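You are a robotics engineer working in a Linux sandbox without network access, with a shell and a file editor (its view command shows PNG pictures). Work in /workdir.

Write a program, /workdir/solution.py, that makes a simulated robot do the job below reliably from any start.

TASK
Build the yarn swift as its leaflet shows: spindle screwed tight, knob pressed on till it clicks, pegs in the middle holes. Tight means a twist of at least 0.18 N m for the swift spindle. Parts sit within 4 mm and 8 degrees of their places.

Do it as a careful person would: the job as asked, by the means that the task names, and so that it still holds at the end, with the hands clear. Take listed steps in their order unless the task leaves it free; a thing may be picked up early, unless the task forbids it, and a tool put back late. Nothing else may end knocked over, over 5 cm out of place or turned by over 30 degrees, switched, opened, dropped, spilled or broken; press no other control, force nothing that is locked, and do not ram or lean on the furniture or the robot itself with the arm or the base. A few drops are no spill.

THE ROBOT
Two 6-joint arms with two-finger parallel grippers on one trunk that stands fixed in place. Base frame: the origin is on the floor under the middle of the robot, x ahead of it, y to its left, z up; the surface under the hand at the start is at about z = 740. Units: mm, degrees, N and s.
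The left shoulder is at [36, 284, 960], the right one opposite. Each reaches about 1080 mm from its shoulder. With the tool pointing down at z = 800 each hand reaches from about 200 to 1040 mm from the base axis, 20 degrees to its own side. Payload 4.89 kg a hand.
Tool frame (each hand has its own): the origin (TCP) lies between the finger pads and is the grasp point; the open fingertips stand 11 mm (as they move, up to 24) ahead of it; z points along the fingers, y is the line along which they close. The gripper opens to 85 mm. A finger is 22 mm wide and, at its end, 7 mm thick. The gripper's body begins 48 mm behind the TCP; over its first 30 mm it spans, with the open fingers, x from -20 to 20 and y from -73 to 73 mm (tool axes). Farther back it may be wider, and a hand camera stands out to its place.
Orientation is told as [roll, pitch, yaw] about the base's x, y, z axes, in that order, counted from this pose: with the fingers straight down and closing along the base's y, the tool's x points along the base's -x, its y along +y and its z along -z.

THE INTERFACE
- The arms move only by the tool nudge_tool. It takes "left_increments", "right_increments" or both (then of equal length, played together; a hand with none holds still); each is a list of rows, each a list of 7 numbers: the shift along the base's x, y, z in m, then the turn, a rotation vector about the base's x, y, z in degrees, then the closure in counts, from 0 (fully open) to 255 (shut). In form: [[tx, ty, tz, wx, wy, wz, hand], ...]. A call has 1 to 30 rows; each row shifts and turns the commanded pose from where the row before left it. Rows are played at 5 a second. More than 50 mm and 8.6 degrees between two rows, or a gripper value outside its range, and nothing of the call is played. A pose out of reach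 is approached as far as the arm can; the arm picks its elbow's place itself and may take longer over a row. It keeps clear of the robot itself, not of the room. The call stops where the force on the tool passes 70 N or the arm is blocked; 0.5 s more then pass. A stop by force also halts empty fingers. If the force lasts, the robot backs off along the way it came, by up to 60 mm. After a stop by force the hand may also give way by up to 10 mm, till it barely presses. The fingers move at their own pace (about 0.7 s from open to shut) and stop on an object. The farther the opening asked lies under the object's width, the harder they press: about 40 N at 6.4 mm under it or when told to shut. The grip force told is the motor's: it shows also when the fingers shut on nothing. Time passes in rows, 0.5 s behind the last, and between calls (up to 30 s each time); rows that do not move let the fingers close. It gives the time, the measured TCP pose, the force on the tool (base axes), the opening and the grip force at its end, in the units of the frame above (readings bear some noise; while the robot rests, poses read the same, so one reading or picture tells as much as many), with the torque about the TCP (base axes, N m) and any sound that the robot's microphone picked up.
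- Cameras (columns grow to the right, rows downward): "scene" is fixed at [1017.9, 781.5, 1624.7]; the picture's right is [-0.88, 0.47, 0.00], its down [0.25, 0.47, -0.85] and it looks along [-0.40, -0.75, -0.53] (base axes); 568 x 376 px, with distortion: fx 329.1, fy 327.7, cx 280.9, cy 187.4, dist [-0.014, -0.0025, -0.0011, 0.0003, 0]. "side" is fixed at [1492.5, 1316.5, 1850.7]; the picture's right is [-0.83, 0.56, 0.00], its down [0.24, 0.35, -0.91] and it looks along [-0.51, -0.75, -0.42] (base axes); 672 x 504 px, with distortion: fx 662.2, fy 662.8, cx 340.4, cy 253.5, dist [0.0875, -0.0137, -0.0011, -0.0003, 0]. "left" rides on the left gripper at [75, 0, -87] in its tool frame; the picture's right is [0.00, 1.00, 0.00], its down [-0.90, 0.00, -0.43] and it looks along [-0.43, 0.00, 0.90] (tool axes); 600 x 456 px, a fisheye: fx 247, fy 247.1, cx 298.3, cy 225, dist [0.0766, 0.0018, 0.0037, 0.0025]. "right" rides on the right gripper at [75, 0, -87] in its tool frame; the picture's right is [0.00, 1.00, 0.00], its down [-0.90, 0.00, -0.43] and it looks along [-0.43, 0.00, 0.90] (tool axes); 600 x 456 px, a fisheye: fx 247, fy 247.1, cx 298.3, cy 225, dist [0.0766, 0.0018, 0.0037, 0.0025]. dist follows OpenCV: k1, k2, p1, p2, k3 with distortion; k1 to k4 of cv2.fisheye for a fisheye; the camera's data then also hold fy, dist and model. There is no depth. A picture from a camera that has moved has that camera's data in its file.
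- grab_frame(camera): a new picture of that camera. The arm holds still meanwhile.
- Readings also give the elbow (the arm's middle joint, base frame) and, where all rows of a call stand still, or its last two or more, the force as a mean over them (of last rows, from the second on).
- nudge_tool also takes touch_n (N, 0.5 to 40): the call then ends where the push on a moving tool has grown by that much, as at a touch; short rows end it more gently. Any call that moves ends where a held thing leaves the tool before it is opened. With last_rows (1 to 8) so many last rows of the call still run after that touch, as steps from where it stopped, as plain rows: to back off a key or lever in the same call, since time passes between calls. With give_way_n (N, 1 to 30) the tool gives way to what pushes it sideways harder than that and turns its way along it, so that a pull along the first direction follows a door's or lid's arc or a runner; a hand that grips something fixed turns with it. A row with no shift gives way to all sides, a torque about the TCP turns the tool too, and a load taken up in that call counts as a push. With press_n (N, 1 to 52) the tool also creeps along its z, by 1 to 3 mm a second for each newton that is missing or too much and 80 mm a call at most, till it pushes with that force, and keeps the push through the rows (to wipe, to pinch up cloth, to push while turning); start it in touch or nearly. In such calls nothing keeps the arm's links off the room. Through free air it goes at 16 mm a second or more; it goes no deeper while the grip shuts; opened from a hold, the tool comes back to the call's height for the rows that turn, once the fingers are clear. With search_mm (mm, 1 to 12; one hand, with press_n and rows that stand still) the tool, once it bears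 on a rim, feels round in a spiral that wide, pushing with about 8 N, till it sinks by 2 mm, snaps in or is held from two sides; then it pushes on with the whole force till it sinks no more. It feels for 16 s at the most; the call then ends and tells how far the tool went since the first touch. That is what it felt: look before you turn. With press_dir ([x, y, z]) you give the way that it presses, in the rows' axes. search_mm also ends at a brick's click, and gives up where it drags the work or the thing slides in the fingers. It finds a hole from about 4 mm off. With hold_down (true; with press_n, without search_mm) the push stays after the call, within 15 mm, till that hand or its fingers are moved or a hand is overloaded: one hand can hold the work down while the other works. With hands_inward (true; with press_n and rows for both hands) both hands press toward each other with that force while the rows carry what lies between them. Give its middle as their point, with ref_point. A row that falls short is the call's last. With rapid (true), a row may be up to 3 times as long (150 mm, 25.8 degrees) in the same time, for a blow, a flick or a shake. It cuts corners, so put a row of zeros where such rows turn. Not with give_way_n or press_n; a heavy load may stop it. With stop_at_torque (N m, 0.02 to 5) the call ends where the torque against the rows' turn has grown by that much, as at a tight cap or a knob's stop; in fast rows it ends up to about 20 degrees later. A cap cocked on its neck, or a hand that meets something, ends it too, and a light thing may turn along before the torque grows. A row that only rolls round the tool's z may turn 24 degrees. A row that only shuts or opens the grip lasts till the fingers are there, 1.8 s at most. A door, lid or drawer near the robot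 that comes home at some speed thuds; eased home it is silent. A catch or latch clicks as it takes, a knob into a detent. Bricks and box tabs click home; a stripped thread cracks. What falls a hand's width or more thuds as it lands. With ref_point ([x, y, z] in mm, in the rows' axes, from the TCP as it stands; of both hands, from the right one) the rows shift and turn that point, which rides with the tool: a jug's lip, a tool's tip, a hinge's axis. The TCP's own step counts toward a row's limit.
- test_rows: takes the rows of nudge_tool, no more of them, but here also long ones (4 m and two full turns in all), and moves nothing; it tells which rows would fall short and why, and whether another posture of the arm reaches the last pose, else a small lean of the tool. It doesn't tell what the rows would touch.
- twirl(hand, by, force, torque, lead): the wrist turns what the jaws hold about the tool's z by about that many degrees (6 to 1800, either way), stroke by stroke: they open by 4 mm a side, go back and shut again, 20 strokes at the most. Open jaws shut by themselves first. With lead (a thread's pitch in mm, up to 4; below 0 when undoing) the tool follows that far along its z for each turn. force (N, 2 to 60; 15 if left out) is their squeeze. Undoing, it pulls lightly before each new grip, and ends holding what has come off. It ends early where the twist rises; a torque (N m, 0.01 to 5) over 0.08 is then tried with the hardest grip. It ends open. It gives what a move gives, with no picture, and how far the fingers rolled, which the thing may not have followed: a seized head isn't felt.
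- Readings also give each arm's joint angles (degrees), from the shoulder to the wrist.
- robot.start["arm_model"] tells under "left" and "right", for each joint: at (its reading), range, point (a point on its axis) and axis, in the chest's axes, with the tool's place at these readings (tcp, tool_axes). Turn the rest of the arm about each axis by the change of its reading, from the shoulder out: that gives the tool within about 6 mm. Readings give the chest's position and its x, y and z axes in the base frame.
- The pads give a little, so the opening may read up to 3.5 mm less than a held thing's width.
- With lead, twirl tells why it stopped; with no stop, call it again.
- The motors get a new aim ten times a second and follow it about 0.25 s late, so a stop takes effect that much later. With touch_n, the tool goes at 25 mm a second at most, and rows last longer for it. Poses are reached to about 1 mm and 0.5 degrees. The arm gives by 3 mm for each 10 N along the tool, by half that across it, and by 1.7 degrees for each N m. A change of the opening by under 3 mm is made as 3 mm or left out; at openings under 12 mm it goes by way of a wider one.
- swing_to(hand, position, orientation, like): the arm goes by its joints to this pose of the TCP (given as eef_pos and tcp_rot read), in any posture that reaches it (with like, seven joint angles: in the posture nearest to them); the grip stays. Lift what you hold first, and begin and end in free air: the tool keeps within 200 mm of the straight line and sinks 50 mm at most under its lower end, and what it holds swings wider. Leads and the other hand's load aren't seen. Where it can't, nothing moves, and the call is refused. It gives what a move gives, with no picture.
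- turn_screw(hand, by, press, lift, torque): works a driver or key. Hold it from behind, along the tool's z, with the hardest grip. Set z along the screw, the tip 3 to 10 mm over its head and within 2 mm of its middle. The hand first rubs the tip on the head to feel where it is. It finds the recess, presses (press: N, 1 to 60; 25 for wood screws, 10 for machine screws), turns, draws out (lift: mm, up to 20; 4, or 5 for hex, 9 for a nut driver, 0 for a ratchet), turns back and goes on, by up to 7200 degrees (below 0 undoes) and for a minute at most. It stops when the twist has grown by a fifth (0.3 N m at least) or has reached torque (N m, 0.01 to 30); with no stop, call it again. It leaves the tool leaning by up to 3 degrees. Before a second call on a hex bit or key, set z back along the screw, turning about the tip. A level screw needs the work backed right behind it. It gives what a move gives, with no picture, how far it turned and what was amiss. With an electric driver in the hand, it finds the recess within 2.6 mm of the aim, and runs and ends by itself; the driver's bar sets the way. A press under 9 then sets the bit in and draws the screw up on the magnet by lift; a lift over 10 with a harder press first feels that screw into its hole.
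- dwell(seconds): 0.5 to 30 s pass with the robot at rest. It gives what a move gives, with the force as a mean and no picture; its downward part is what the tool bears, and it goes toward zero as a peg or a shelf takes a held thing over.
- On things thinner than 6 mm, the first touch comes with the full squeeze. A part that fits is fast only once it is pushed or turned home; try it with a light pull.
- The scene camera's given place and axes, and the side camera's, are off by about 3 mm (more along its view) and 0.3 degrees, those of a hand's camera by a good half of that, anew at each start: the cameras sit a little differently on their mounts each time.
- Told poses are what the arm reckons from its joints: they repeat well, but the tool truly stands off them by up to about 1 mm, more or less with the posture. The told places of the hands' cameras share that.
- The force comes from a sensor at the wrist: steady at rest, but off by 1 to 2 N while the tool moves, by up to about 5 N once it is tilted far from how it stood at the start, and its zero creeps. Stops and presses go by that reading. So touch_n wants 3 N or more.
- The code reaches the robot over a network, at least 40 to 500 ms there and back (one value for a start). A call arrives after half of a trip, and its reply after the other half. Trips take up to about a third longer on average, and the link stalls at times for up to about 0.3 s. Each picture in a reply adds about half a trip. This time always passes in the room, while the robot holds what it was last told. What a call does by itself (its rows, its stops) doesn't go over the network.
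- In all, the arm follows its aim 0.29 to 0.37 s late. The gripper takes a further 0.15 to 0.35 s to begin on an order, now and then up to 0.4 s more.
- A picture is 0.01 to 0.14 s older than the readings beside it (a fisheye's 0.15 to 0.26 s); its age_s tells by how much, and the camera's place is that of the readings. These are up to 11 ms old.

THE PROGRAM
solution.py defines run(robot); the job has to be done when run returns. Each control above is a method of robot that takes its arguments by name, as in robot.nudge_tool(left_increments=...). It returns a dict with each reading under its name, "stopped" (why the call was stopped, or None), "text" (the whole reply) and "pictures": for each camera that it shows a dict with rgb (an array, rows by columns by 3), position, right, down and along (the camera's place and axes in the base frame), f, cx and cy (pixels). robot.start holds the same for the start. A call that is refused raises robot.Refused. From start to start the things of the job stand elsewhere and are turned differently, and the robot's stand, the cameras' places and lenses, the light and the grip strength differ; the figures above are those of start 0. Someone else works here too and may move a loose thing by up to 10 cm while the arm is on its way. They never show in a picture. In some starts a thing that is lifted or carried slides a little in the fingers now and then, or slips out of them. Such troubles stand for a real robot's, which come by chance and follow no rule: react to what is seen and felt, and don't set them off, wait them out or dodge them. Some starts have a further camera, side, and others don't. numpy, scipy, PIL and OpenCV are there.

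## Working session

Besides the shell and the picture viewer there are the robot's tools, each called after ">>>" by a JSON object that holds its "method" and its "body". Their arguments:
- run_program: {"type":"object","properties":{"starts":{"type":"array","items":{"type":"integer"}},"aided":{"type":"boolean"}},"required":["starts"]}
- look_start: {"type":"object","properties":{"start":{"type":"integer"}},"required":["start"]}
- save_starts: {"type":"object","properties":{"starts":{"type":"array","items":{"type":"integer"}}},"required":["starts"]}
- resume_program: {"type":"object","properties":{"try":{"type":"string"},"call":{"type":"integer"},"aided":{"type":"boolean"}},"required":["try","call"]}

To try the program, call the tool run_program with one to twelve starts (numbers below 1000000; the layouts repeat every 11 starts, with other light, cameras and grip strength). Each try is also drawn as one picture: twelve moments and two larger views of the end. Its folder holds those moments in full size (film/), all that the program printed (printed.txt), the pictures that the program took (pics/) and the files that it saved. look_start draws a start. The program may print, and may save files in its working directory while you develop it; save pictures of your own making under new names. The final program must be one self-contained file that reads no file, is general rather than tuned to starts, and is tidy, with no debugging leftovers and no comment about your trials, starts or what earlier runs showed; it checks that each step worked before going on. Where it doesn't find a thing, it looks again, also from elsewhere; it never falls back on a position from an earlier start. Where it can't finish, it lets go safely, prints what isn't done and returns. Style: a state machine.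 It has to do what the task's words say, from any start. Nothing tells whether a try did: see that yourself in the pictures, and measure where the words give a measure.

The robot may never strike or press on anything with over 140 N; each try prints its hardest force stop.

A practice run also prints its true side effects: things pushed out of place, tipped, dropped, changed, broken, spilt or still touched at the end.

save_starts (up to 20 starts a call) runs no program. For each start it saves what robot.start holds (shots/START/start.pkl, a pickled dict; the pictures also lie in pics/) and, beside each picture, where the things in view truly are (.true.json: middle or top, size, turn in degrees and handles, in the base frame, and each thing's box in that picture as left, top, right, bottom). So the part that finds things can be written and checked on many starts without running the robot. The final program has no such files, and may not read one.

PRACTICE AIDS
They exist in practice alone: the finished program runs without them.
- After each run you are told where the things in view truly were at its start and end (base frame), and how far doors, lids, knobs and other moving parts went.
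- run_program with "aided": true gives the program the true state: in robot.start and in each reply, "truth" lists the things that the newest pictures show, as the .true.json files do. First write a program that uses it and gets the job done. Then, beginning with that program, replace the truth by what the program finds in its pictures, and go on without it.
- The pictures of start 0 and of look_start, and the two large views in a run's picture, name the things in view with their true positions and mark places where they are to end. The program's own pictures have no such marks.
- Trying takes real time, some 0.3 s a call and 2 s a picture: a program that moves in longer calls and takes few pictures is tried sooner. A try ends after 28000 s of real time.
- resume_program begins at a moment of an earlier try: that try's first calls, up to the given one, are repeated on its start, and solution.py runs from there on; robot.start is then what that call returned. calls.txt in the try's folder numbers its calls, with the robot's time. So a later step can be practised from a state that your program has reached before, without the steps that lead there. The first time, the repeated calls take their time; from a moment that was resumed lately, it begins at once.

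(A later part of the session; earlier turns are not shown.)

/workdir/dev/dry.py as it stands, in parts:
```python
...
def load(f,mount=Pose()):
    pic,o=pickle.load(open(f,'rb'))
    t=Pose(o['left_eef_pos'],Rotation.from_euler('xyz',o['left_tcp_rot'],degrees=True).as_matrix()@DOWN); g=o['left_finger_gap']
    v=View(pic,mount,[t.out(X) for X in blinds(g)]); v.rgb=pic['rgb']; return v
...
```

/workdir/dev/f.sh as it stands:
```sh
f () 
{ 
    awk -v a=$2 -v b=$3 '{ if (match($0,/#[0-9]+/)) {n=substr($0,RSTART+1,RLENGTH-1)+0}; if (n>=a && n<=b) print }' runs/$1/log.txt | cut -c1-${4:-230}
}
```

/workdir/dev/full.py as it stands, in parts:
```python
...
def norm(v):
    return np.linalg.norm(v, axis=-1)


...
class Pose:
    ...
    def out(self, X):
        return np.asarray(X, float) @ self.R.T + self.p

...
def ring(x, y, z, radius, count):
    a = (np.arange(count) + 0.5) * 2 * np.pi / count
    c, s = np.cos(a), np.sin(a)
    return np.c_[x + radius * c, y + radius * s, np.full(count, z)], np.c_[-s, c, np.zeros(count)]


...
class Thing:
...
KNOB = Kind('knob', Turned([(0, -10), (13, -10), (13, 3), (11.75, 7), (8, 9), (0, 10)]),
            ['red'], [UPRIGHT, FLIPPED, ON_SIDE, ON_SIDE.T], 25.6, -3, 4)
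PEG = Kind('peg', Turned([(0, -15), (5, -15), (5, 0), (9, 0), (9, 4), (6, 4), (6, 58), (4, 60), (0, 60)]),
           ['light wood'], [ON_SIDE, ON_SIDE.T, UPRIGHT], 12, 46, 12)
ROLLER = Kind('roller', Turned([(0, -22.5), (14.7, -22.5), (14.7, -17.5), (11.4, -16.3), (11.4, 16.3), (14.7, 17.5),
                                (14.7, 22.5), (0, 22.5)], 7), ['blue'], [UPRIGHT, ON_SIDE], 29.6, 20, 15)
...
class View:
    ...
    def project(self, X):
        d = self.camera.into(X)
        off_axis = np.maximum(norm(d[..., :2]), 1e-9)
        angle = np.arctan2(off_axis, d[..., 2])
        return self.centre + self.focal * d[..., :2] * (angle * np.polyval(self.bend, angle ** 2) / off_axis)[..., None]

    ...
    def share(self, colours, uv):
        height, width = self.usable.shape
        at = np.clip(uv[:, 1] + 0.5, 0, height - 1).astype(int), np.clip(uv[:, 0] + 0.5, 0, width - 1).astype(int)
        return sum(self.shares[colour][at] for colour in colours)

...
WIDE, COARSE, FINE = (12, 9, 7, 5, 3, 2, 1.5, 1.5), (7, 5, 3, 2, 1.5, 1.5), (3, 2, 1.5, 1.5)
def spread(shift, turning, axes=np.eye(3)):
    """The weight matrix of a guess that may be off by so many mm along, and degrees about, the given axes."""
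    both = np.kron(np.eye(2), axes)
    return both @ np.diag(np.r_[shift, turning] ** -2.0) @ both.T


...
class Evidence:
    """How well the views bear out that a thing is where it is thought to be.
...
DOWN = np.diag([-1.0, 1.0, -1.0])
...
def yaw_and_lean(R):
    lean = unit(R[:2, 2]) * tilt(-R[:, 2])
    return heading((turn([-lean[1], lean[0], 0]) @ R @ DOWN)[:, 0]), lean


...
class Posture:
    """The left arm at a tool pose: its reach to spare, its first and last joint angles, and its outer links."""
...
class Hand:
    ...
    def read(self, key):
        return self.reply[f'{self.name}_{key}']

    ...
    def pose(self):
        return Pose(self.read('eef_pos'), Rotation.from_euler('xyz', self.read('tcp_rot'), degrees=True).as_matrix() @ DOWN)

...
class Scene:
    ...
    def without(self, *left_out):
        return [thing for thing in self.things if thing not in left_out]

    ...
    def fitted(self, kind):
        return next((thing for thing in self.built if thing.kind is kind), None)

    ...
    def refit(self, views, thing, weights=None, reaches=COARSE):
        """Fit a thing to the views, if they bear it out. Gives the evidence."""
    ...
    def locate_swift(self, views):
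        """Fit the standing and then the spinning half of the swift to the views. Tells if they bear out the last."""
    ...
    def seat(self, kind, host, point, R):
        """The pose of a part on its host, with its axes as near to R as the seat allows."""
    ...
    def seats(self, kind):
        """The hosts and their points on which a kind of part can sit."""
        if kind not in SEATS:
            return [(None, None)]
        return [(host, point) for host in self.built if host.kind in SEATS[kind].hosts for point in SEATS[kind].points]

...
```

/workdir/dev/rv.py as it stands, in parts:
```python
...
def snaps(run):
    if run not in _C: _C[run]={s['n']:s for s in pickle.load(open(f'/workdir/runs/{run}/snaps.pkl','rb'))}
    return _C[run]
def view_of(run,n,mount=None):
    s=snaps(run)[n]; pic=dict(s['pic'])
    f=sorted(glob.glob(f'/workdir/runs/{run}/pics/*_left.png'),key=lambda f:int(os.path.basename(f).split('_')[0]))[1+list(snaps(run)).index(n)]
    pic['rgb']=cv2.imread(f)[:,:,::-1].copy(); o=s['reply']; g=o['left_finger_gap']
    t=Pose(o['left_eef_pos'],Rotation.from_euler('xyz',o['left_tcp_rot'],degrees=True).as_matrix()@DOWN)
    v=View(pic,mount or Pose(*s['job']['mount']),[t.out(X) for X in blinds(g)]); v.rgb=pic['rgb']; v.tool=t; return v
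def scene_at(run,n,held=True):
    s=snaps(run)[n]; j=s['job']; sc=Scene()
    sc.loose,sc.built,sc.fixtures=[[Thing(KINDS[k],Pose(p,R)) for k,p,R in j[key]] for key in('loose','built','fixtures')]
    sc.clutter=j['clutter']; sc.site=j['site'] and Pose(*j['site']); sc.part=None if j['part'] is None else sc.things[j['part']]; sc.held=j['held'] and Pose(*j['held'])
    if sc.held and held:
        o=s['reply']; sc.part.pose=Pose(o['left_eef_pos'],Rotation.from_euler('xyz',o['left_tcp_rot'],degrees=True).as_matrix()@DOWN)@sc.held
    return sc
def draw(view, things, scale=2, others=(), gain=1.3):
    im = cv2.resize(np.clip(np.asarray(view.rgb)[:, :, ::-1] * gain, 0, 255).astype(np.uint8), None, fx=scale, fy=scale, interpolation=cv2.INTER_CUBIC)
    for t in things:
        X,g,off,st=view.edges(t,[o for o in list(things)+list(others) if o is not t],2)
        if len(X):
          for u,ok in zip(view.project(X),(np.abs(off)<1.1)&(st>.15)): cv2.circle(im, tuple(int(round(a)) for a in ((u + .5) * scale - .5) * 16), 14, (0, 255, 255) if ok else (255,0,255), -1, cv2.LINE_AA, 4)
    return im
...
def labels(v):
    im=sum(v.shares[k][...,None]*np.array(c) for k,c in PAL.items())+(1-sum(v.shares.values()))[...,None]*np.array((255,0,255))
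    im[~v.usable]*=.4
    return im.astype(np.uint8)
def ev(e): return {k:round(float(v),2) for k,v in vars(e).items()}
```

```bash
cd /workdir && . dev/f.sh; f 023_start100 296 318 420; echo ...; f 023_start100 372 384 330 | grep -v "^      refit.*BAD" ; grep -c . runs/023_start100/calls.txt; sed -n '316,318p' runs/023_start100/calls.txt | cut -c1-700
```

```text
      #300 601.3 {'touch_n': 6} p [1015.4  124.6  766.5] F [-2.9, -0.2, 1.4] M [0.22, -0.28, 0.3] gap 44.6 | 
      refit upper arm [1035.6   75.3  748.6] d [ 0.7 -0.9 -0.2] w [-0.  -0.  -0.1] shown 0.8 col 0.74 bare 0.00 edges 0.85 votes 140  err [ 0.6 -1.7  0.6] yaw 0.1 ttilt 180
      gap 28.1 held [26.7  0.1 49.9]
#306 t=607.7 carry upper arm
#310 t=628.1 align upper arm
      refit upper arm [ 436.1 -233.8  824.7] d [-0.4 -0.4 -0.2] w [-0.  -0.4  0. ] shown 0.8 col 0.70 bare 0.01 edges 0.87 votes 154  err [ 0.1 -0.8 -0.3] yaw 0.4 ttilt 180
      swift lower foot [ 437.  -232.2  750.1] yaw 127.9 d [ 0.9  1.3 -0.3] w [ 0.   0.  -0.4] edges 0.88  err [-1.   0.8  0.1] yaw -0.1 ttilt 0
      swift lower arm [ 437.6 -233.1  792.2] yaw 83.5 d [ 1.2  0.3 -0.5] w [-0.1  0.5  0.1] edges 0.95  err [-0.4 -0.1  0.2] yaw -0.5 ttilt 0
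      refit lower arm [ 437.6 -233.1  792.3] d [-0.   0.   0.1] w [-0. -0. -0.] shown 0.8 col 0.82 bare 0.00 edges 0.97 votes 265  err [-0.4 -0.1  0.3] yaw -0.5 ttilt 0
#312 t=629.2 lower upper arm
      #315 633.0 {'touch_n': 5} p [ 384.9 -226.4  835.3] F [-1.7, 0.4, 0.2] M [0.05, -0.11, 0.03] gap 28.1 | left hand out of reach, approached as far as the arm can: row 1 (row 1: the arm would meet the other arm; shor
      #316 635.7 {'touch_n': 6} p [ 384.9 -226.4  835.3] F [-1.9, 0.1, 0.0] M [0.06, -0.15, 0.04] gap 28.1 | 
      #317 648.6 {'press_n': 10, 'search_mm': 3.5} p [ 384.9 -226.4  835.3] F [-1.4, 0.1, 0.4] M [0.07, -0.06, 0.04] gap 28.1 | left hand out of reach, approached as far as the arm can: row 1, 2, 3 (row 1: the arm would meet the robot's b
      #318 651.3 {'touch_n': 6} p [ 384.9 -226.4  835.3] F [-1.9, 0.0, 0.4] M [0.08, -0.12, 0.05] gap 28.1 | 
...
#373 t=820.9 align upper arm
      refit upper arm [ 437.4 -233.3  822.9] d [0.1 0.3 0.2] w [ 0.1 -0.1 -0.4] shown 1.0 col 0.37 bare 0.00 edges 0.83 votes 162  err [-1.6 -0.3  0.9] yaw 0.2 ttilt 180
      swift lower foot [ 436.3 -231.7  750.4] yaw 128.4 d [-0.4  0.5  0.3] w [-0.   0.   0.5] edges 0.72  err [-1.7  1.3  0.4] yaw 0.4 ttilt 0
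      swift lower arm [ 437.4 -232.6  792.2] yaw 83.5 d [ 0.   0.8 -0.1] w [-0.2  0.  -0.1] edges 0.94  err [-0.6  0.4  0.2] yaw -0.5 ttilt 0
      refit lower arm [ 437.3 -232.6  792.2] d [-0.1  0.   0. ] w [-0. -0. -0.] shown 0.7 col 0.62 bare 0.00 edges 0.95 votes 228  err [-0.7  0.4  0.2] yaw -0.5 ttilt 0
#375 t=822.0 lower upper arm
   SETBACK #377 in lower: the hand did not get there: out of reach
#377 t=824.8 recover upper arm
#377 t=824.8 carry upper arm
#380 t=845.7 align upper arm
   SETBACK #382 in align: the upper arm is not seen in the jaws
#382 t=846.8 recover upper arm
      #383 849.4 {'touch_n': 5} p [1016.7  125.2  766.9] F [-2.8, -0.3, 0.3] M [0.08, -0.33, 0.28] gap 28.1 | stopped in row 4 (left hand): the force on the tool changed by as much as was asked; the commanded pose now li
732
316 635.7 s nudge_tool
317 648.6 s nudge_tool
318 651.3 s nudge_tool
```

```bash
cd /workdir && ls runs/023_start100 | head -20; grep -rn "would meet" runs/023_start100/*.txt | cut -c1-120 | head -5; cat > /tmp/o5.py <<'E'
exec(open('/workdir/dev/rv.py').read())
S=snaps('023_start100')
for n in S:
    if S[n]['state']=='align' and 300<n<430:
        o=S[n]['reply']; t=Pose(o['left_eef_pos'],Rotation.from_euler('xyz',o['left_tcp_rot'],degrees=True).as_matrix()@DOWN)
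        P=Posture(t); print(n,t.p,yaw_and_lean(t.R),o['left_joint angles'],o['left_elbow'],round(P.spare)); 
        for l in P.links: print('     ',l[0],l[1])
E
OMP_NUM_THREADS=1 python3 /tmp/o5.py; python3 - <<'E'
import pickle
s=pickle.load(open('/workdir/shots/0/start.pkl','rb'))
import pprint; pprint.pprint(s['arm_model'],width=200)
E
```

```text
calls.txt
film
film.png
log.txt
pics
printed.txt
snaps.pkl
solution.py
runs/023_start100/log.txt:252:      #315 633.0 {'touch_n': 5} p [ 384.9 -226.4  835.3] F [-1.7, 0.4, 0.2] M [0.05, -0.11
runs/023_start100/log.txt:254:      #317 648.6 {'press_n': 10, 'search_mm': 3.5} p [ 384.9 -226.4  835.3] F [-1.4, 0.1, 
runs/023_start100/log.txt:256:      #319 664.2 {'press_n': 10, 'search_mm': 3.5} p [ 384.9 -226.4  835.3] F [-1.8, 0.5, 
runs/023_start100/log.txt:264:      #327 672.7 {'touch_n': 5} p [ 385.  -227.1  838. ] F [-2.2, -0.2, 0.3] M [0.13, -0.1
runs/023_start100/log.txt:266:      #329 688.4 {'press_n': 10, 'search_mm': 3.5} p [ 385.  -227.1  838.1] F [-2.1, 0.0, 
312 [ 383.5 -227.3  843.8] (173.31606147238537, array([42. , -4.7])) [63.7, 42.5, 0.0, 96.2, 164.7, 124.5, -131.2] [181.0, 159.2, 1273.0] 271
      [ 276.5 -215.4  962.1] [ 211.6 -208.2 1033.9]
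      [ 221.6 -209.3 1022.8] [ 175.9 -116.7  972.1]
      [ 181.8 -128.8  978.7] [307.3 -66.8 978.7]
      [295.7 -72.5 978.7] [ 187.3  162.5 1273.2]
322 [ 384.7 -226.6  842.8] (173.43758753708147, array([40.9, -4.6])) [63.3, 42.2, 0.0, 96.2, 164.0, 123.5, -131.1] [182.1, 161.9, 1275.0] 270
      [ 280.  -214.8  963.2] [ 216.5 -207.6 1036.2]
      [ 226.3 -208.7 1024.9] [ 179.7 -116.   975.2]
      [ 185.8 -128.1  981.7] [310.8 -65.2 981.7]
      [299.2 -71.  981.7] [ 188.4  164.8 1274.6]
334 [ 385.1 -227.3  842.7] (173.2899332141703, array([41.4, -4.5])) [63.4, 42.5, 0.0, 95.9, 164.0, 123.9, -131.2] [182.0, 160.0, 1274.0] 269
      [ 279.5 -215.9  962.3] [ 215.4 -209.  1034.9]
      [ 225.3 -210.1 1023.7] [ 179.  -117.4  973.9]
      [ 185.  -129.5  980.4] [310.2 -66.8 980.4]
      [298.6 -72.7 980.4] [ 188.4  163.3 1273.5]
346 [1016.5  124.1  780.5] (112.22402706089109, array([ 15.6, -38.6])) [0.8, 82.6, 0.0, 20.2, 121.7, 52.3, 119.6] [480.9, 406.9, 1014.9] 13
      [976.7 222.6 900.1] [952.6 282.3 972.7]
      [956.3 273.1 961.5] [847.6 274.6 924. ]
      [861.8 274.4 928.9] [863.8 414.4 928.9]
      [863.6 401.4 928.9] [ 481.4  413.9 1015.2]
375 [ 385.3 -227.6  840.7] (-6.670880491051954, array([41.6, -4.4])) [63.5, 42.8, 0.0, 95.9, 164.4, 124.2, 48.7] [183.0, 159.1, 1271.9] 269
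      [ 279.2 -216.5  960. ] [ 214.9 -209.7 1032.3]
      [ 224.9 -210.7 1021.1] [ 178.6 -118.   971.3]
      [ 184.6 -130.1  977.8] [309.9 -67.6 977.8]
      [298.3 -73.4 977.8] [ 188.9  161.6 1271.9]
382 [1016.2  125.1  779. ] (-67.99770098059224, array([ 16.1, -38.1])) [0.9, 81.9, 0.0, 21.7, 123.3, 52.7, -60.5] [481.0, 406.8, 1019.9] 15
      [975.  222.6 899. ] [950.  281.7 971.8]
      [953.9 272.5 960.5] [845.5 274.2 922. ]
      [859.7 274.  927. ] [861.8 413.9 927. ]
      [861.6 400.9 927. ] [ 480.8  413.7 1019.4]
424 [ 385.6 -228.6  841.7] (173.64605321776642, array([41.8, -5. ])) [63.5, 42.8, 0.0, 96.0, 165.2, 124.0, -131.1] [183.1, 158.8, 1272.0] 270
      [ 279.1 -215.9  960.4] [ 214.5 -208.2 1032.4]
      [ 224.5 -209.4 1021.3] [ 178.5 -117.2  970.1]
      [ 184.5 -129.3  976.8] [309.7 -66.7 976.8]
      [298.1 -72.5 976.8] [ 189.   161.6 1271.8]
{'left': {'at': [10.03, 13.02, 0.0, 84.0, 97.2, 89.91, 9.77],
          'axis': [[0.0, 0.0, -1.0], [0.1742, 0.9847, 0.0], [0.0, 0.0, 0.0], [0.1742, 0.9847, 0.0], [-0.1742, -0.9847, 0.0], [0.9847, -0.1742, 0.0032], [-0.0029, 0.0021, 1.0]],
          'point': [[60.0, 420.0, 0.0], [36.0, 284.1, 0.0], [36.0, 284.1, 0.0], [153.1, 396.4, 414.1], [536.2, 328.7, 366.2], [514.0, 203.6, 366.2], [612.8, 186.0, 266.5]],
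          'range': [[-170.0, 170.0], [-95.0, 112.0], [0.0, 0.0], [2.0, 164.0], [-66.0, 273.0], [-170.0, 170.0], [-175.0, 175.0]],
          'slides': [False, False, False, False, False, False, False],
          'tcp': [613.2, 185.7, 124.4],
          'tool_axes': [[-1.0, 0.0045, -0.0029], [0.0045, 1.0, -0.0021], [0.0029, -0.0021, -1.0]]},
 'right': {'at': [-4.85, 20.09, 0.0, 89.55, 109.63, 90.01, -4.85],
           'axis': [[0.0, 0.0, 1.0], [0.0846, 0.9964, 0.0], [0.0, 0.0, 0.0], [0.0846, 0.9964, 0.0], [-0.0846, -0.9964, 0.0], [-0.9964, 0.0846, 0.0002], [-0.0002, -0.0002, -1.0]],
           'point': [[60.0, -420.0, 0.0], [71.7, -282.5, 0.0], [71.7, -282.5, 0.0], [206.0, -425.4, 399.1], [573.9, -456.6, 267.4], [584.7, -330.1, 267.4], [684.3, -338.6, 167.4]],
           'range': [[-170.0, 170.0], [-95.0, 112.0], [0.0, 0.0], [2.0, 164.0], [-66.0, 273.0], [-170.0, 170.0], [-175.0, 175.0]],
           'slides': [False, False, False, False, False, False, False],
           'tcp': [684.2, -338.6, 25.3],
           'tool_axes': [[-1.0, 0.0, 0.0002], [0.0, 1.0, -0.0002], [-0.0002, -0.0002, -1.0]]}}
```

View /workdir/runs/023_start100/film.png

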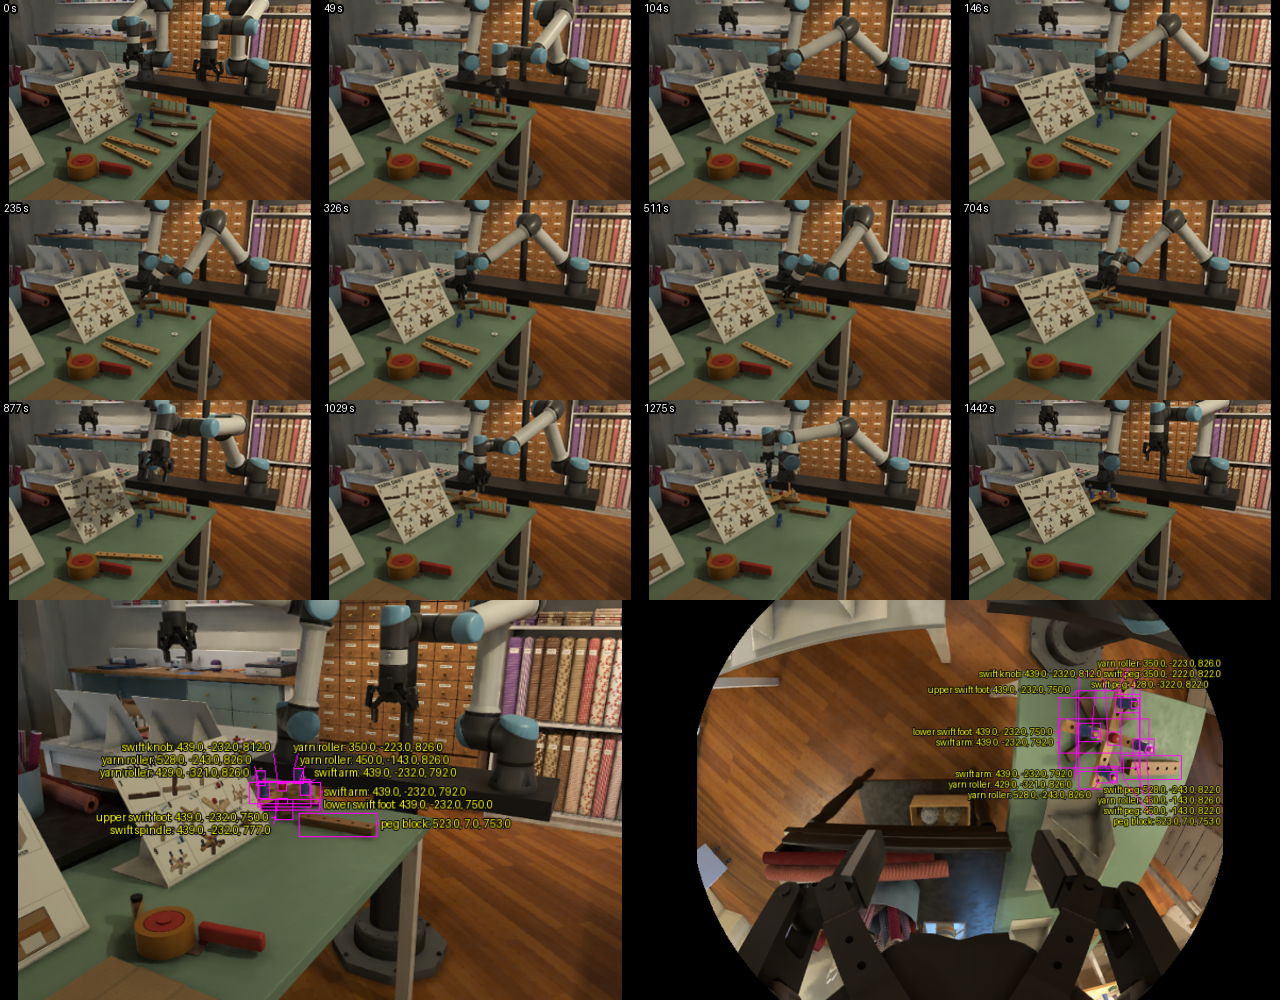

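```bash
cd /workdir && . dev/f.sh; g(){ f $1 $2 $3 200 | grep -v "swift lower foot"; echo; }; g 023_start100 497 503; g 023_start100 566 572; g 023_start101 351 357 | tail -9; g 023_start105 458 464 | tail -9
```

```text
      #499 1053.4 {'touch_n': 5} p [ 448.  -143.6  856.3] F [0.3, -0.5, 0.3] M [0.09, 0.0, 0.01] gap 11.9 | 
      high [-0.5 -0.5 -1.7]
#499 t=1053.4 release peg
      swift lower arm [ 438.8 -233.   792.2] yaw 83.8 d [-0.3 -0.2  0.1] w [-0.6 -0.1  0.3] edges 0.65  err [-0.2  0.   0.2] yaw -0.2 ttilt 0
      refit peg [ 448.5 -143.5  800. ] d [0. 0. 0.] w [0. 0. 0.] shown 0.7 col 0.90 bare 0.00 edges 0.35 votes 35 BAD err [-0.5 -0.6  0.5] ttilt 0
   SETBACK #503 in release: the peg is not seen in its place
#503 t=1058.1 recover peg
#503 t=1058.1 survey peg
      swift lower arm [ 438.2 -234.   792.7] yaw 83.9 d [-0.6 -1.1  0.5] w [ 0.4 -1.   0.1] edges 0.83  err [-0.8 -1.   0.7] yaw -0.1 ttilt 0
      refit peg [ 428.6 -323.5  800. ] d [0. 0. 0.] w [0. 0. 0.] shown 1.8 col 0.55 bare 0.08 edges 0.21 votes -100 BAD err [ -20.3 -180.5    0.5] ttilt 0
      refit peg [ 428.6 -323.5  800. ] d [0. 0. 0.] w [0. 0. 0.] shown 1.8 col 0.55 bare 0.08 edges 0.21 votes -102 BAD err [ -20.4 -180.4    0.5] ttilt 0
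      refit peg [ 448.1 -143.7  799.9] d [ 0.2  0.9 -0.1] w [-0.4 -0.6  0. ] shown 1.7 col 0.84 bare 0.00 edges 0.57 votes 45  err [-1.  -0.5  0.4] ttilt 0
      detect: missing [] clutter 602 [('leaflet', [822.0, -171.0, 740.0], 28), ('peg block', [522.0, 5.0, 754.0], 0), ('peg', [519.0, 56.0, 767.0], 0), ('peg', [522.0, 11.0, 767.0], 0), ('peg', [516.0

      #568 1166.1 {'touch_n': 5} p [ 428.3 -321.7  856. ] F [-0.1, -1.4, 0.2] M [-0.01, -0.03, 0.0] gap 11.9 | 
      high [-0.1 -0.5 -1.9]
#568 t=1166.1 release peg
      swift lower arm [ 438.8 -232.4  792.5] yaw 83.7 d [-0.2  0.1 -0.1] w [ 0.1 -0.2 -0.1] edges 0.97  err [-0.2 -0.4  0.5] yaw -0.3 ttilt 0
      refit peg [ 428.9 -321.9  800. ] d [0. 0. 0.] w [0. 0. 0.] shown 0.7 col 0.88 bare 0.00 edges 0.36 votes -3 BAD err [-0.1  0.   0.5] ttilt 0
   SETBACK #572 in release: the peg is not seen in its place
#572 t=1170.8 recover peg
#572 t=1170.8 survey peg
      swift lower arm [ 437.4 -233.2  792.9] yaw 83.7 d [-1.4 -0.8  0.4] w [-0.3  0.4 -0. ] edges 0.81  err [-1.6 -1.2  0.9] yaw -0.3 ttilt 0
      refit peg [ 427.7 -322.3  800. ] d [ 0.2  0.4 -0. ] w [0.6 0.1 0. ] shown 2.2 col 0.82 bare 0.00 edges 0.71 votes 134  err [-1.1 -0.6  0.5] ttilt 0
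      detect: missing [] clutter 572 [('leaflet', [822.0, -171.0, 741.0], 28), ('peg block', [522.0, 6.0, 754.0], 0), ('peg', [516.0, 102.0, 767.0], 0), ('roller', [695.0, -81.0, 763.0], 0), ('roller'

   SETBACK #357 in release: the peg is not seen in its place
#357 t=579.9 recover peg
#357 t=579.9 survey peg
      swift lower arm [740.3  50.1 793.3] yaw 117.9 d [-0.4  0.4  1.1] w [ 1.1 -0.2  0.1] edges 0.83  err [-0.7  1.1  1.3] yaw -0.1 ttilt 0
      refit peg [782.5 -29.4 800. ] d [0. 0. 0.] w [0. 0. 0.] shown 3.7 col 0.58 bare 0.25 edges 0.19 votes -203 BAD err [  83.6 -157.5    0.5] ttilt 0
      refit peg [782.5 -29.4 800. ] d [0. 0. 0.] w [0. 0. 0.] shown 3.7 col 0.58 bare 0.24 edges 0.18 votes -204 BAD err [  83.6 -157.3    0.5] ttilt 0
      refit peg [698.4 129.4 800. ] d [ 0.2 -0.2 -0. ] w [-0.8  0.3  0. ] shown 3.7 col 0.83 bare 0.00 edges 0.69 votes 202  err [-0.4  1.6  0.5] ttilt 0
      detect: missing [] clutter 958 [('leaflet', [617.0, -249.0, 741.0], 28), ('peg block', [466.0, -38.0, 754.0], 0), ('peg', [464.0, -77.0, 767.0], 0), ('peg', [466.0, -32.0, 767.0], 0), ('peg', [4

   SETBACK #464 in release: the peg is not seen in its place
#464 t=775.4 recover peg
#464 t=775.4 survey peg
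      swift lower arm [ 662.4 -108.5  791.6] yaw 103.8 d [ 0.2 -0.3 -0.4] w [-0.2 -0.  -0.1] edges 0.80  err [-0.6 -0.5 -0.4] yaw -0.2 ttilt 0
      refit peg [ 683.9 -195.9  800. ] d [0. 0. 0.] w [0. 0. 0.] shown 2.2 col 0.52 bare 0.20 edges 0.19 votes -143 BAD err [107.9 -67.    0.5] ttilt 0
      refit peg [ 683.9 -195.9  800. ] d [0. 0. 0.] w [0. 0. 0.] shown 2.2 col 0.52 bare 0.20 edges 0.20 votes -141 BAD err [108.  -66.9   0.5] ttilt 0
      refit peg [641.  -22.9 799.9] d [ 0.1 -1.8 -0.1] w [-1.4 -0.1  0. ] shown 2.2 col 0.78 bare 0.00 edges 0.55 votes 64  err [-1.  -1.5  0.4] ttilt 0
      detect: missing [] clutter 628 [('leaflet', [622.0, -305.0, 740.0], 28), ('peg block', [499.0, -69.0, 753.0], 0), ('peg', [499.0, 27.0, 765.0], 0), ('peg', [499.0, -18.0, 765.0], 0), ('roller', 
```

```bash
cd /workdir && grep -h -B1 "not seen under the roller" runs/023_*/log.txt | grep refit | cut -c1-200; echo; for r in runs/023_*; do awk '/^#.* align roller/{f=1} /^#.* lower /{f=0} f&&/refit peg/{print $0}' $r/log.txt | sed 's/.*shown/shown/' | cut -c1-60 | tr '\n' '|'; echo; done; echo;  for r in runs/023_*; do awk '/^#.* release peg/{f=1} /^#.* (count_in|recover) /{f=0} f&&/refit peg/{print $0}' $r/log.txt | sed 's/.*shown/shown/' | cut -c1-55 | tr '\n' '|'; echo; done
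```

```text
      refit peg [659.7   9.  802.2] d [0. 0. 0.] w [-0.  0.  0.] shown 0.5 col 0.83 bare 0.00 edges 0.11 votes 5 BAD err [-0.6  0.1  1.7] ttilt 0
      refit peg [640.5 -22.4 800.2] d [0. 0. 0.] w [-0.  0.  0.] shown 0.5 col 0.93 bare 0.00 edges 0.02 votes 6 BAD err [-0.3 -1.   0.7] ttilt 0
      refit peg [640.7 -22.2 799.5] d [0. 0. 0.] w [0. 0. 0.] shown 0.5 col 0.87 bare 0.00 edges 0.08 votes 19 BAD err [-0.3 -0.6 -0. ] ttilt 0
      refit peg [640.8 -22.4 800.5] d [0. 0. 0.] w [-0. -0.  0.] shown 0.4 col 0.90 bare 0.00 edges 0.10 votes 12 BAD err [-0.1 -1.   0.9] ttilt 0

shown 0.5 col 0.88 bare 0.00 edges 0.48 votes 3  err [ 0.3  |shown 0.5 col 0.81 bare 0.00 edges 0.25 votes 21 BAD err [ 0|shown 0.4 col 0.86 bare 0.00 edges 0.47 votes 39  err [-1.  |shown 0.5 col 0.86 bare 0.00 edges 0.48 votes 38  err [-0.9 |
shown 0.5 col 0.91 bare 0.00 edges 0.48 votes 25  err [-0.1 |shown 0.5 col 0.86 bare 0.00 edges 0.49 votes 28  err [-0.4 |shown 0.5 col 0.74 bare 0.00 edges 0.74 votes 32  err [-1.6 |shown 0.5 col 0.83 bare 0.00 edges 0.11 votes 5 BAD err [-0.|shown 0.4 col 0.91 bare 0.00 edges 0.19 votes 22 BAD err [-0|
shown 0.5 col 0.84 bare 0.00 edges 0.40 votes 40  err [-0.5 |shown 0.4 col 0.93 bare 0.00 edges 0.15 votes 10 BAD err [-0|shown 0.5 col 0.82 bare 0.00 edges 0.35 votes 32  err [ 0.2 |shown 0.5 col 0.79 bare 0.00 edges 0.22 votes 20 BAD err [-0|
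shown 0.5 col 0.87 bare 0.00 edges 0.65 votes 45  err [-1.2 |shown 0.4 col 0.77 bare 0.00 edges 0.72 votes 36  err [-1.4 |shown 0.4 col 0.78 bare 0.00 edges 0.64 votes 33  err [-2.6 |shown 0.5 col 0.77 bare 0.00 edges 0.50 votes 31  err [-1.9 |
shown 0.5 col 0.73 bare 0.00 edges 0.63 votes 24  err [-0.2 |shown 0.4 col 0.85 bare 0.00 edges 0.47 votes 25  err [ 0.6 |shown 0.5 col 0.82 bare 0.00 edges 0.47 votes 26  err [-0.6 |shown 0.5 col 0.72 bare 0.00 edges 0.28 votes 18 BAD err [ 0|
shown 0.5 col 0.82 bare 0.00 edges 0.52 votes 32  err [-1.2 |shown 0.5 col 0.71 bare 0.00 edges 0.73 votes 41  err [-1.8 |shown 0.5 col 0.93 bare 0.00 edges 0.02 votes 6 BAD err [-0.|shown 0.5 col 0.87 bare 0.00 edges 0.08 votes 19 BAD err [-0|shown 0.4 col 0.90 bare 0.00 edges 0.10 votes 12 BAD err [-0|shown 0.5 col 0.55 bare 0.00 edges 0.59 votes 32  err [-0.7 |shown 0.5 col 0.82 bare 0.00 edges 0.38 votes 32  err [-1.9 |
shown 0.6 col 0.67 bare 0.00 edges 0.81 votes 45  err [ 0.5 |shown 0.4 col 0.62 bare 0.00 edges 0.43 votes 27  err [ 0.9 |shown 0.5 col 0.87 bare 0.00 edges 0.54 votes 33  err [-0.2 |shown 0.4 col 0.84 bare 0.00 edges 0.63 votes 33  err [0.8 0|
shown 0.5 col 0.46 bare 0.00 edges 0.47 votes 43  err [-0.4 |shown 0.5 col 0.19 bare 0.00 edges 0.80 votes 42 BAD err [-0|shown 0.5 col 0.59 bare 0.00 edges 0.40 votes 25  err [ 0.3 |shown 0.5 col 0.69 bare 0.00 edges 0.62 votes 42  err [-0.7 |

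shown 0.7 col 0.90 bare 0.00 edges 0.35 votes 35 BAD er|shown 0.7 col 0.90 bare 0.00 edges 0.42 votes 59  err [|shown 0.7 col 0.88 bare 0.00 edges 0.36 votes -3 BAD er|shown 0.7 col 0.85 bare 0.00 edges 0.66 votes 59  err [|
shown 0.7 col 0.91 bare 0.00 edges 0.26 votes 3 BAD err|shown 0.7 col 0.92 bare 0.00 edges 0.42 votes 37  err [|shown 0.7 col 0.92 bare 0.00 edges 0.42 votes 1  err [ |shown 0.7 col 0.87 bare 0.00 edges 0.42 votes 43  err [|
shown 0.7 col 0.72 bare 0.00 edges 0.68 votes 61  err [|shown 0.7 col 0.60 bare 0.00 edges 0.45 votes 43  err [|shown 0.7 col 0.83 bare 0.00 edges 0.66 votes 57  err [|shown 0.7 col 0.80 bare 0.00 edges 0.72 votes 51  err [|
shown 0.7 col 0.87 bare 0.00 edges 0.75 votes 69  err [|shown 0.7 col 0.85 bare 0.00 edges 0.52 votes 45  err [|shown 0.7 col 0.84 bare 0.00 edges 0.54 votes 51  err [|shown 0.7 col 0.76 bare 0.00 edges 0.49 votes 29  err [|
shown 0.7 col 0.85 bare 0.00 edges 0.52 votes 49  err [|shown 0.7 col 0.88 bare 0.00 edges 0.74 votes 55  err [|shown 0.7 col 0.83 bare 0.00 edges 0.72 votes 67  err [|shown 0.7 col 0.82 bare 0.00 edges 0.74 votes 53  err [|
shown 0.7 col 0.90 bare 0.00 edges 0.45 votes 51  err [|shown 0.7 col 0.90 bare 0.00 edges 0.39 votes 33 BAD er|shown 0.7 col 0.91 bare 0.00 edges 0.53 votes 37  err [|shown 0.7 col 0.83 bare 0.00 edges 0.73 votes 63  err [|
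shown 0.7 col 0.88 bare 0.00 edges 0.76 votes 61  err [|shown 0.7 col 0.89 bare 0.00 edges 0.63 votes 53  err [|shown 0.7 col 0.84 bare 0.00 edges 0.65 votes 51  err [|shown 0.9 col 0.77 bare 0.00 edges 0.77 votes 71  err [|
shown 0.7 col 0.46 bare 0.00 edges 0.68 votes 55  err [|shown 0.7 col 0.65 bare 0.00 edges 0.52 votes 11  err [|shown 0.7 col 0.50 bare 0.00 edges 0.69 votes 63  err [|shown 0.7 col 0.59 bare 0.00 edges 0.57 votes 53  err [|
```

```bash
cd /workdir && cat > /tmp/o6.py <<'E'
exec(open('/workdir/dev/rv.py').read())
ims=[]
for run,n in [('023_start105',611),('023_start101',563),('023_start101',357),('023_start100',572)]:
    sc=scene_at(run,n); v=view_of(run,n); S=snaps(run); sc.locate_swift([v])
    if S[n]['state']=='align': peg=min((t for t in sc.built if t.kind is PEG),key=lambda t:norm(t.pose.p-sc.part.pose.p))
    else: peg=sc.part
    u=view_of(run,n).project(peg.pose.out([0,0,30]))
    raw=cv2.resize(np.clip(v.rgb[:,:,::-1]*1.3,0,255).astype(np.uint8),None,fx=4,fy=4,interpolation=cv2.INTER_CUBIC)
    d=draw(v,[peg],4,sc.without(peg))
    ims.append(np.vstack([cv2.getRectSubPix(a,(320,400),tuple(float(x) for x in u*4)) for a in (raw,d)]))
cv2.imwrite('/tmp/a.png',np.hstack(ims))
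E
OMP_NUM_THREADS=1 python3 /tmp/o6.py
```

```text
(no output)
```

View /tmp/a.png

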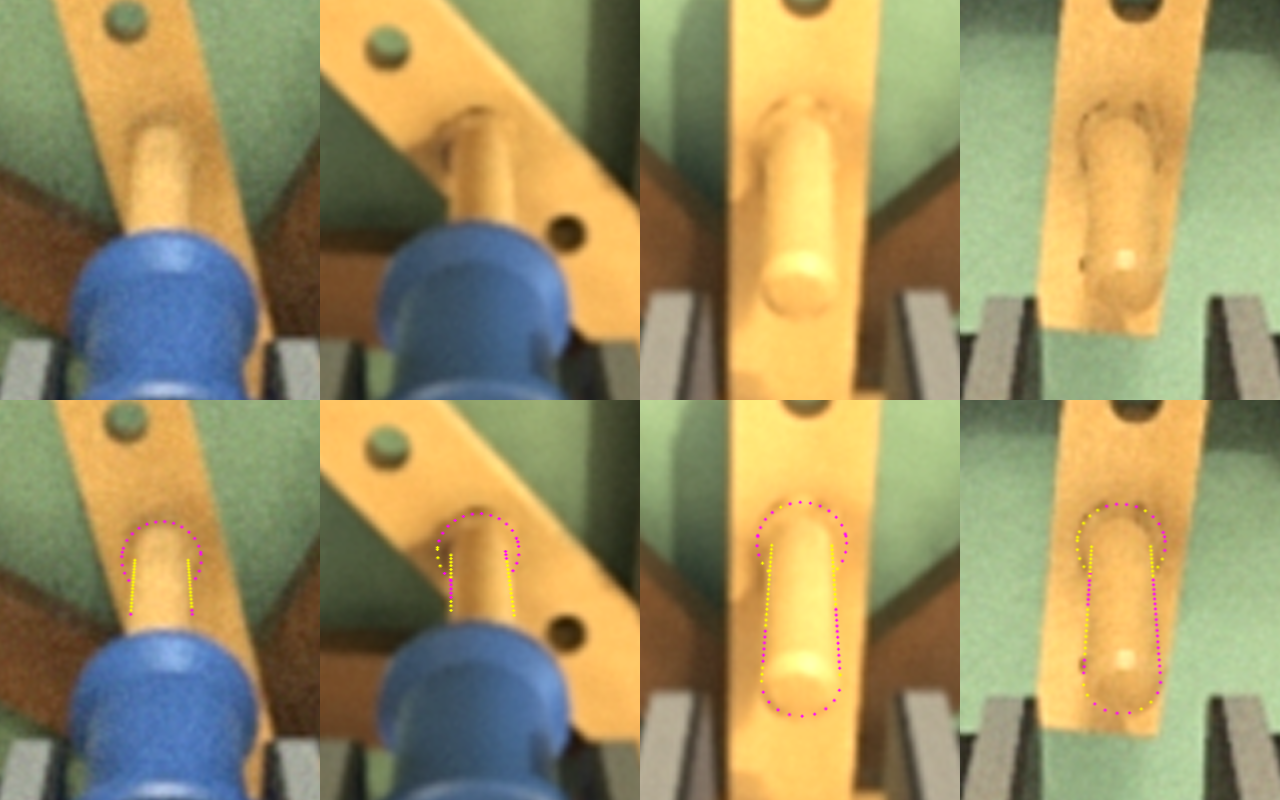

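```bash
cd /workdir && cat > /tmp/o7.py <<'E'
exec(open('/workdir/dev/rv.py').read())
mouth=np.concatenate([ring(0,0,0,r,10)[0] for r in (1.5,3.5)])
for d in sorted(glob.glob('/workdir/runs/02[013]_*')):
    run=d.split('/')[-1]; S=snaps(run); out=[]; out2=[]
    for n,s in S.items():
        if s['state']=='align' and s['job']['part'] is not None:
            sc=scene_at(run,n)
            if sc.part.kind not in (ROLLER,PEG) or not sc.fitted(KNOB) or norm((sc.part.pose.p-sc.site.p)[:2])>100: continue
            v=view_of(run,n); sc.locate_swift([v])
            if sc.part.kind is ROLLER:
                peg=min((t for t in sc.built if t.kind is PEG),key=lambda t:norm(t.pose.p-sc.part.pose.p))
                e=sc.refit([v],peg,spread((0.5, 0.5, 0.1), (0.3, 0.3, 0.3)), FINE)
                out.append(f"{v.share(['light wood'],v.project(peg.pose.out(mouth))).mean():.2f}/{e.votes}")
            else:
                host,pt=min(sc.seats(PEG),key=lambda s:norm(s[0].pose.out(s[1])-sc.part.pose.p)); P=sc.seat(PEG,host,pt,np.eye(3))
                e=Evidence([v],Thing(PEG,P),sc.things)
                out2.append(f"{v.share(['light wood'],v.project(P.out(mouth))).mean():.2f}/{e.votes}")
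    print(run,out,'  empty:',out2)
E
OMP_NUM_THREADS=1 python3 /tmp/o7.py
```

```text
020_start0 ['0.46/45', '0.73/23', '0.83/36', '0.71/21']   empty: ['0.33/-23', '0.56/-17', '0.38/-21', '0.35/-21', '0.48/-19']
020_start1 ['0.89/41', '0.88/33', '0.91/26', '0.92/9']   empty: ['0.48/-19', '0.29/-25', '0.68/-18', '0.41/-27']
020_start2 []   empty: ['0.37/-19', '0.31/-20', '0.25/-14']
020_start3 ['0.64/31', '0.56/11', '0.80/36', '0.77/13']   empty: ['0.54/-21', '0.35/-22', '0.21/-22', '0.39/-20', '0.34/-18', '0.48/-19']
020_start5 ['0.62/35', '0.78/38', '0.60/31', '0.74/41']   empty: ['0.54/-20', '0.35/-19', '0.49/-21', '0.41/-22']
020_start7 ['0.57/1', '0.90/20', '0.87/31', '0.86/20']   empty: ['0.49/-20', '0.42/-21', '0.51/-21', '0.43/-21']
021_start10 []   empty: []
021_start4 ['0.48/60', '0.83/44', '0.77/36', '0.13/-54']   empty: ['0.40/-21', '0.31/-31', '0.30/-28', '0.42/-16']
021_start6 []   empty: []
021_start8 []   empty: []
023_start100 ['0.87/4', '0.77/22', '0.86/38', '0.85/37']   empty: ['0.55/-17', '0.31/-27', '0.52/-19', '0.33/-18']
023_start101 ['0.91/25', '0.84/30', '0.76/33', '0.77/-1', '0.91/20']   empty: ['0.39/-24', '0.51/-22', '0.43/-25', '0.57/-18']
023_start102 ['0.81/41', '0.93/8', '0.79/31', '0.69/15']   empty: ['0.41/-17', '0.43/-21', '0.48/-23', '0.37/-20']
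023_start103 ['0.85/44', '0.61/35', '0.72/30', '0.70/29']   empty: ['0.66/-21', '0.46/-20', '0.36/-27', '0.28/-24']
023_start104 ['0.72/24', '0.83/25', '0.82/26', '0.70/14']   empty: ['0.59/-19', '0.55/-19', '0.50/-23', '0.58/-17']
023_start105 ['0.85/32', '0.66/40', '0.93/6', '0.88/18', '0.90/12', '0.54/32', '0.79/32']   empty: ['0.40/-23', '0.39/-18', '0.39/-21', '0.35/-22']
023_start106 ['0.62/44', '0.45/27', '0.81/32', '0.73/34']   empty: ['0.35/-22', '0.40/-35', '0.41/-21', '0.48/-34']
023_start107 ['0.60/42', '0.12/38', '0.58/25', '0.70/43']   empty: ['0.22/-25', '0.20/-24', '0.28/-27', '0.26/-28']
```

```bash
cd /workdir && . dev/f.sh; f 023_start103 219 247 190 | cut -c1-190 | awk '!/BAD/ || ++k<5'; cat > /tmp/o6.py <<'E'
exec(open('/workdir/dev/rv.py').read())
ims=[]
for run,n in [('023_start103',233),('023_start100',382)]:
    sc=scene_at(run,n); v=view_of(run,n); S=snaps(run)
    print(ev(Evidence([v],sc.part,sc.things)))
    ims.append(np.vstack([draw(v,[sc.part],1,sc.without(sc.part)),labels(v)]))
cv2.imwrite('/tmp/a.png',np.hstack(ims))
E
OMP_NUM_THREADS=1 python3 /tmp/o6.py
```

```text
      #225 421.4 {'touch_n': 6} p [972.2  53.9 766.5] F [-2.1, 0.2, 1.9] M [0.18, -0.27, 0.22] gap 44.4 | 
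      refit upper arm [977.4   1.8 748. ] d [0.6 0.2 0.3] w [0. 0. 0.] shown 1.0 col 0.55 bare 0.00 edges 0.84 votes 156  err [-0.6 -0.2  0. ] yaw 0.0 ttilt 180
      gap 27.9 held [-26.2   0.5  49. ]
#229 t=425.3 carry upper arm
#231 t=434.1 align upper arm
      refit upper arm [668.8  14.5 822.5] d [0. 0. 0.] w [0. 0. 0.] shown 1.0 col 0.18 bare 0.00 edges 0.75 votes 128 BAD err [-1.2  0.5  0.5] yaw -0.7 ttilt 180
      refit upper arm [668.8  14.5 822.5] d [0. 0. 0.] w [0. 0. 0.] shown 1.0 col 0.18 bare 0.00 edges 0.74 votes 126 BAD err [-1.2  0.5  0.5] yaw -0.7 ttilt 180
      refit upper arm [667.1  15.2 818. ] d [0. 0. 0.] w [0. 0. 0.] shown 1.0 col 0.16 bare 0.00 edges 0.22 votes -50 BAD err [-2.9  1.2 -4. ] yaw -0.8 ttilt 180
      refit upper arm [670.2  14.  827.2] d [0. 0. 0.] w [0. 0. 0.] shown 1.0 col 0.18 bare 0.00 edges 0.15 votes -94 BAD err [ 0.2 -0.   5.2] yaw -0.7 ttilt 180
   SETBACK #233 in align: the upper arm is not seen in the jaws
#233 t=435.1 recover upper arm
#233 t=435.1 carry upper arm
#235 t=447.1 align upper arm
      refit upper arm [976.7   1.6 759.4] d [-0.3  0.1 -0. ] w [ 0.  0. -0.] shown 1.0 col 0.54 bare 0.00 edges 0.78 votes 141  err [-1.3 -0.4  0.4] yaw -0.2 ttilt 180
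#237 t=448.1 lower upper arm
      #239 450.7 {'touch_n': 5} p [973.2  53.7 766.8] F [-3.5, 0.7, 5.8] M [0.24, -0.26, 0.22] gap 27.9 | 
      high [ 0.4 -0.1  0.1]
#239 t=450.7 release upper arm
      refit upper arm [977.5   1.4 747.7] d [ 0.1 -0.4 -0.3] w [ 0.   0.  -0.3] shown 1.0 col 0.83 bare 0.00 edges 0.98 votes 248  err [-0.5 -0.6 -0.3] yaw -0.3 ttilt 180
#243 t=455.5 choose upper arm
#243 t=455.5 examine upper arm
      refit upper arm [977.3   1.5 748. ] d [-0.3  0.1  0.3] w [0.  0.  0.1] shown 1.0 col 0.84 bare 0.00 edges 0.99 votes 252  err [-0.7 -0.5  0. ] yaw -0.2 ttilt 180
      refit upper arm [977.3   1.5 748. ] d [ 0. -0. -0.] w [0. 0. 0.] shown 1.0 col 0.84 bare 0.00 edges 0.99 votes 252  err [-0.7 -0.5  0. ] yaw -0.2 ttilt 180
#247 t=464.0 plan upper arm
      SHIFT [977.3   1.5 748. ] -> [848.  72. 748.] width 28 spare 16 lean 42 roll 99
#247 t=464.0 pick upper arm
      refit upper arm [977.    1.3 747.9] d [-0.2 -0.2 -0.2] w [0.  0.  0.1] shown 1.0 col 0.85 bare 0.00 edges 0.99 votes 234  err [-1.  -0.7 -0.1] yaw -0.1 ttilt 180
      refit upper arm [977.    1.3 747.9] d [-0.  0. -0.] w [0. 0. 0.] shown 1.0 col 0.85 bare 0.00 edges 0.99 votes 234  err [-1.  -0.7 -0.1] yaw -0.1 ttilt 180
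{'shown': 1.0, 'colour': 0.17, 'bare': 0.0, 'edges': 0.42, 'votes': 33.0, 'good': 0.0}
{'shown': 1.0, 'colour': 0.08, 'bare': 0.0, 'edges': 0.59, 'votes': 82.0, 'good': 0.0}
```

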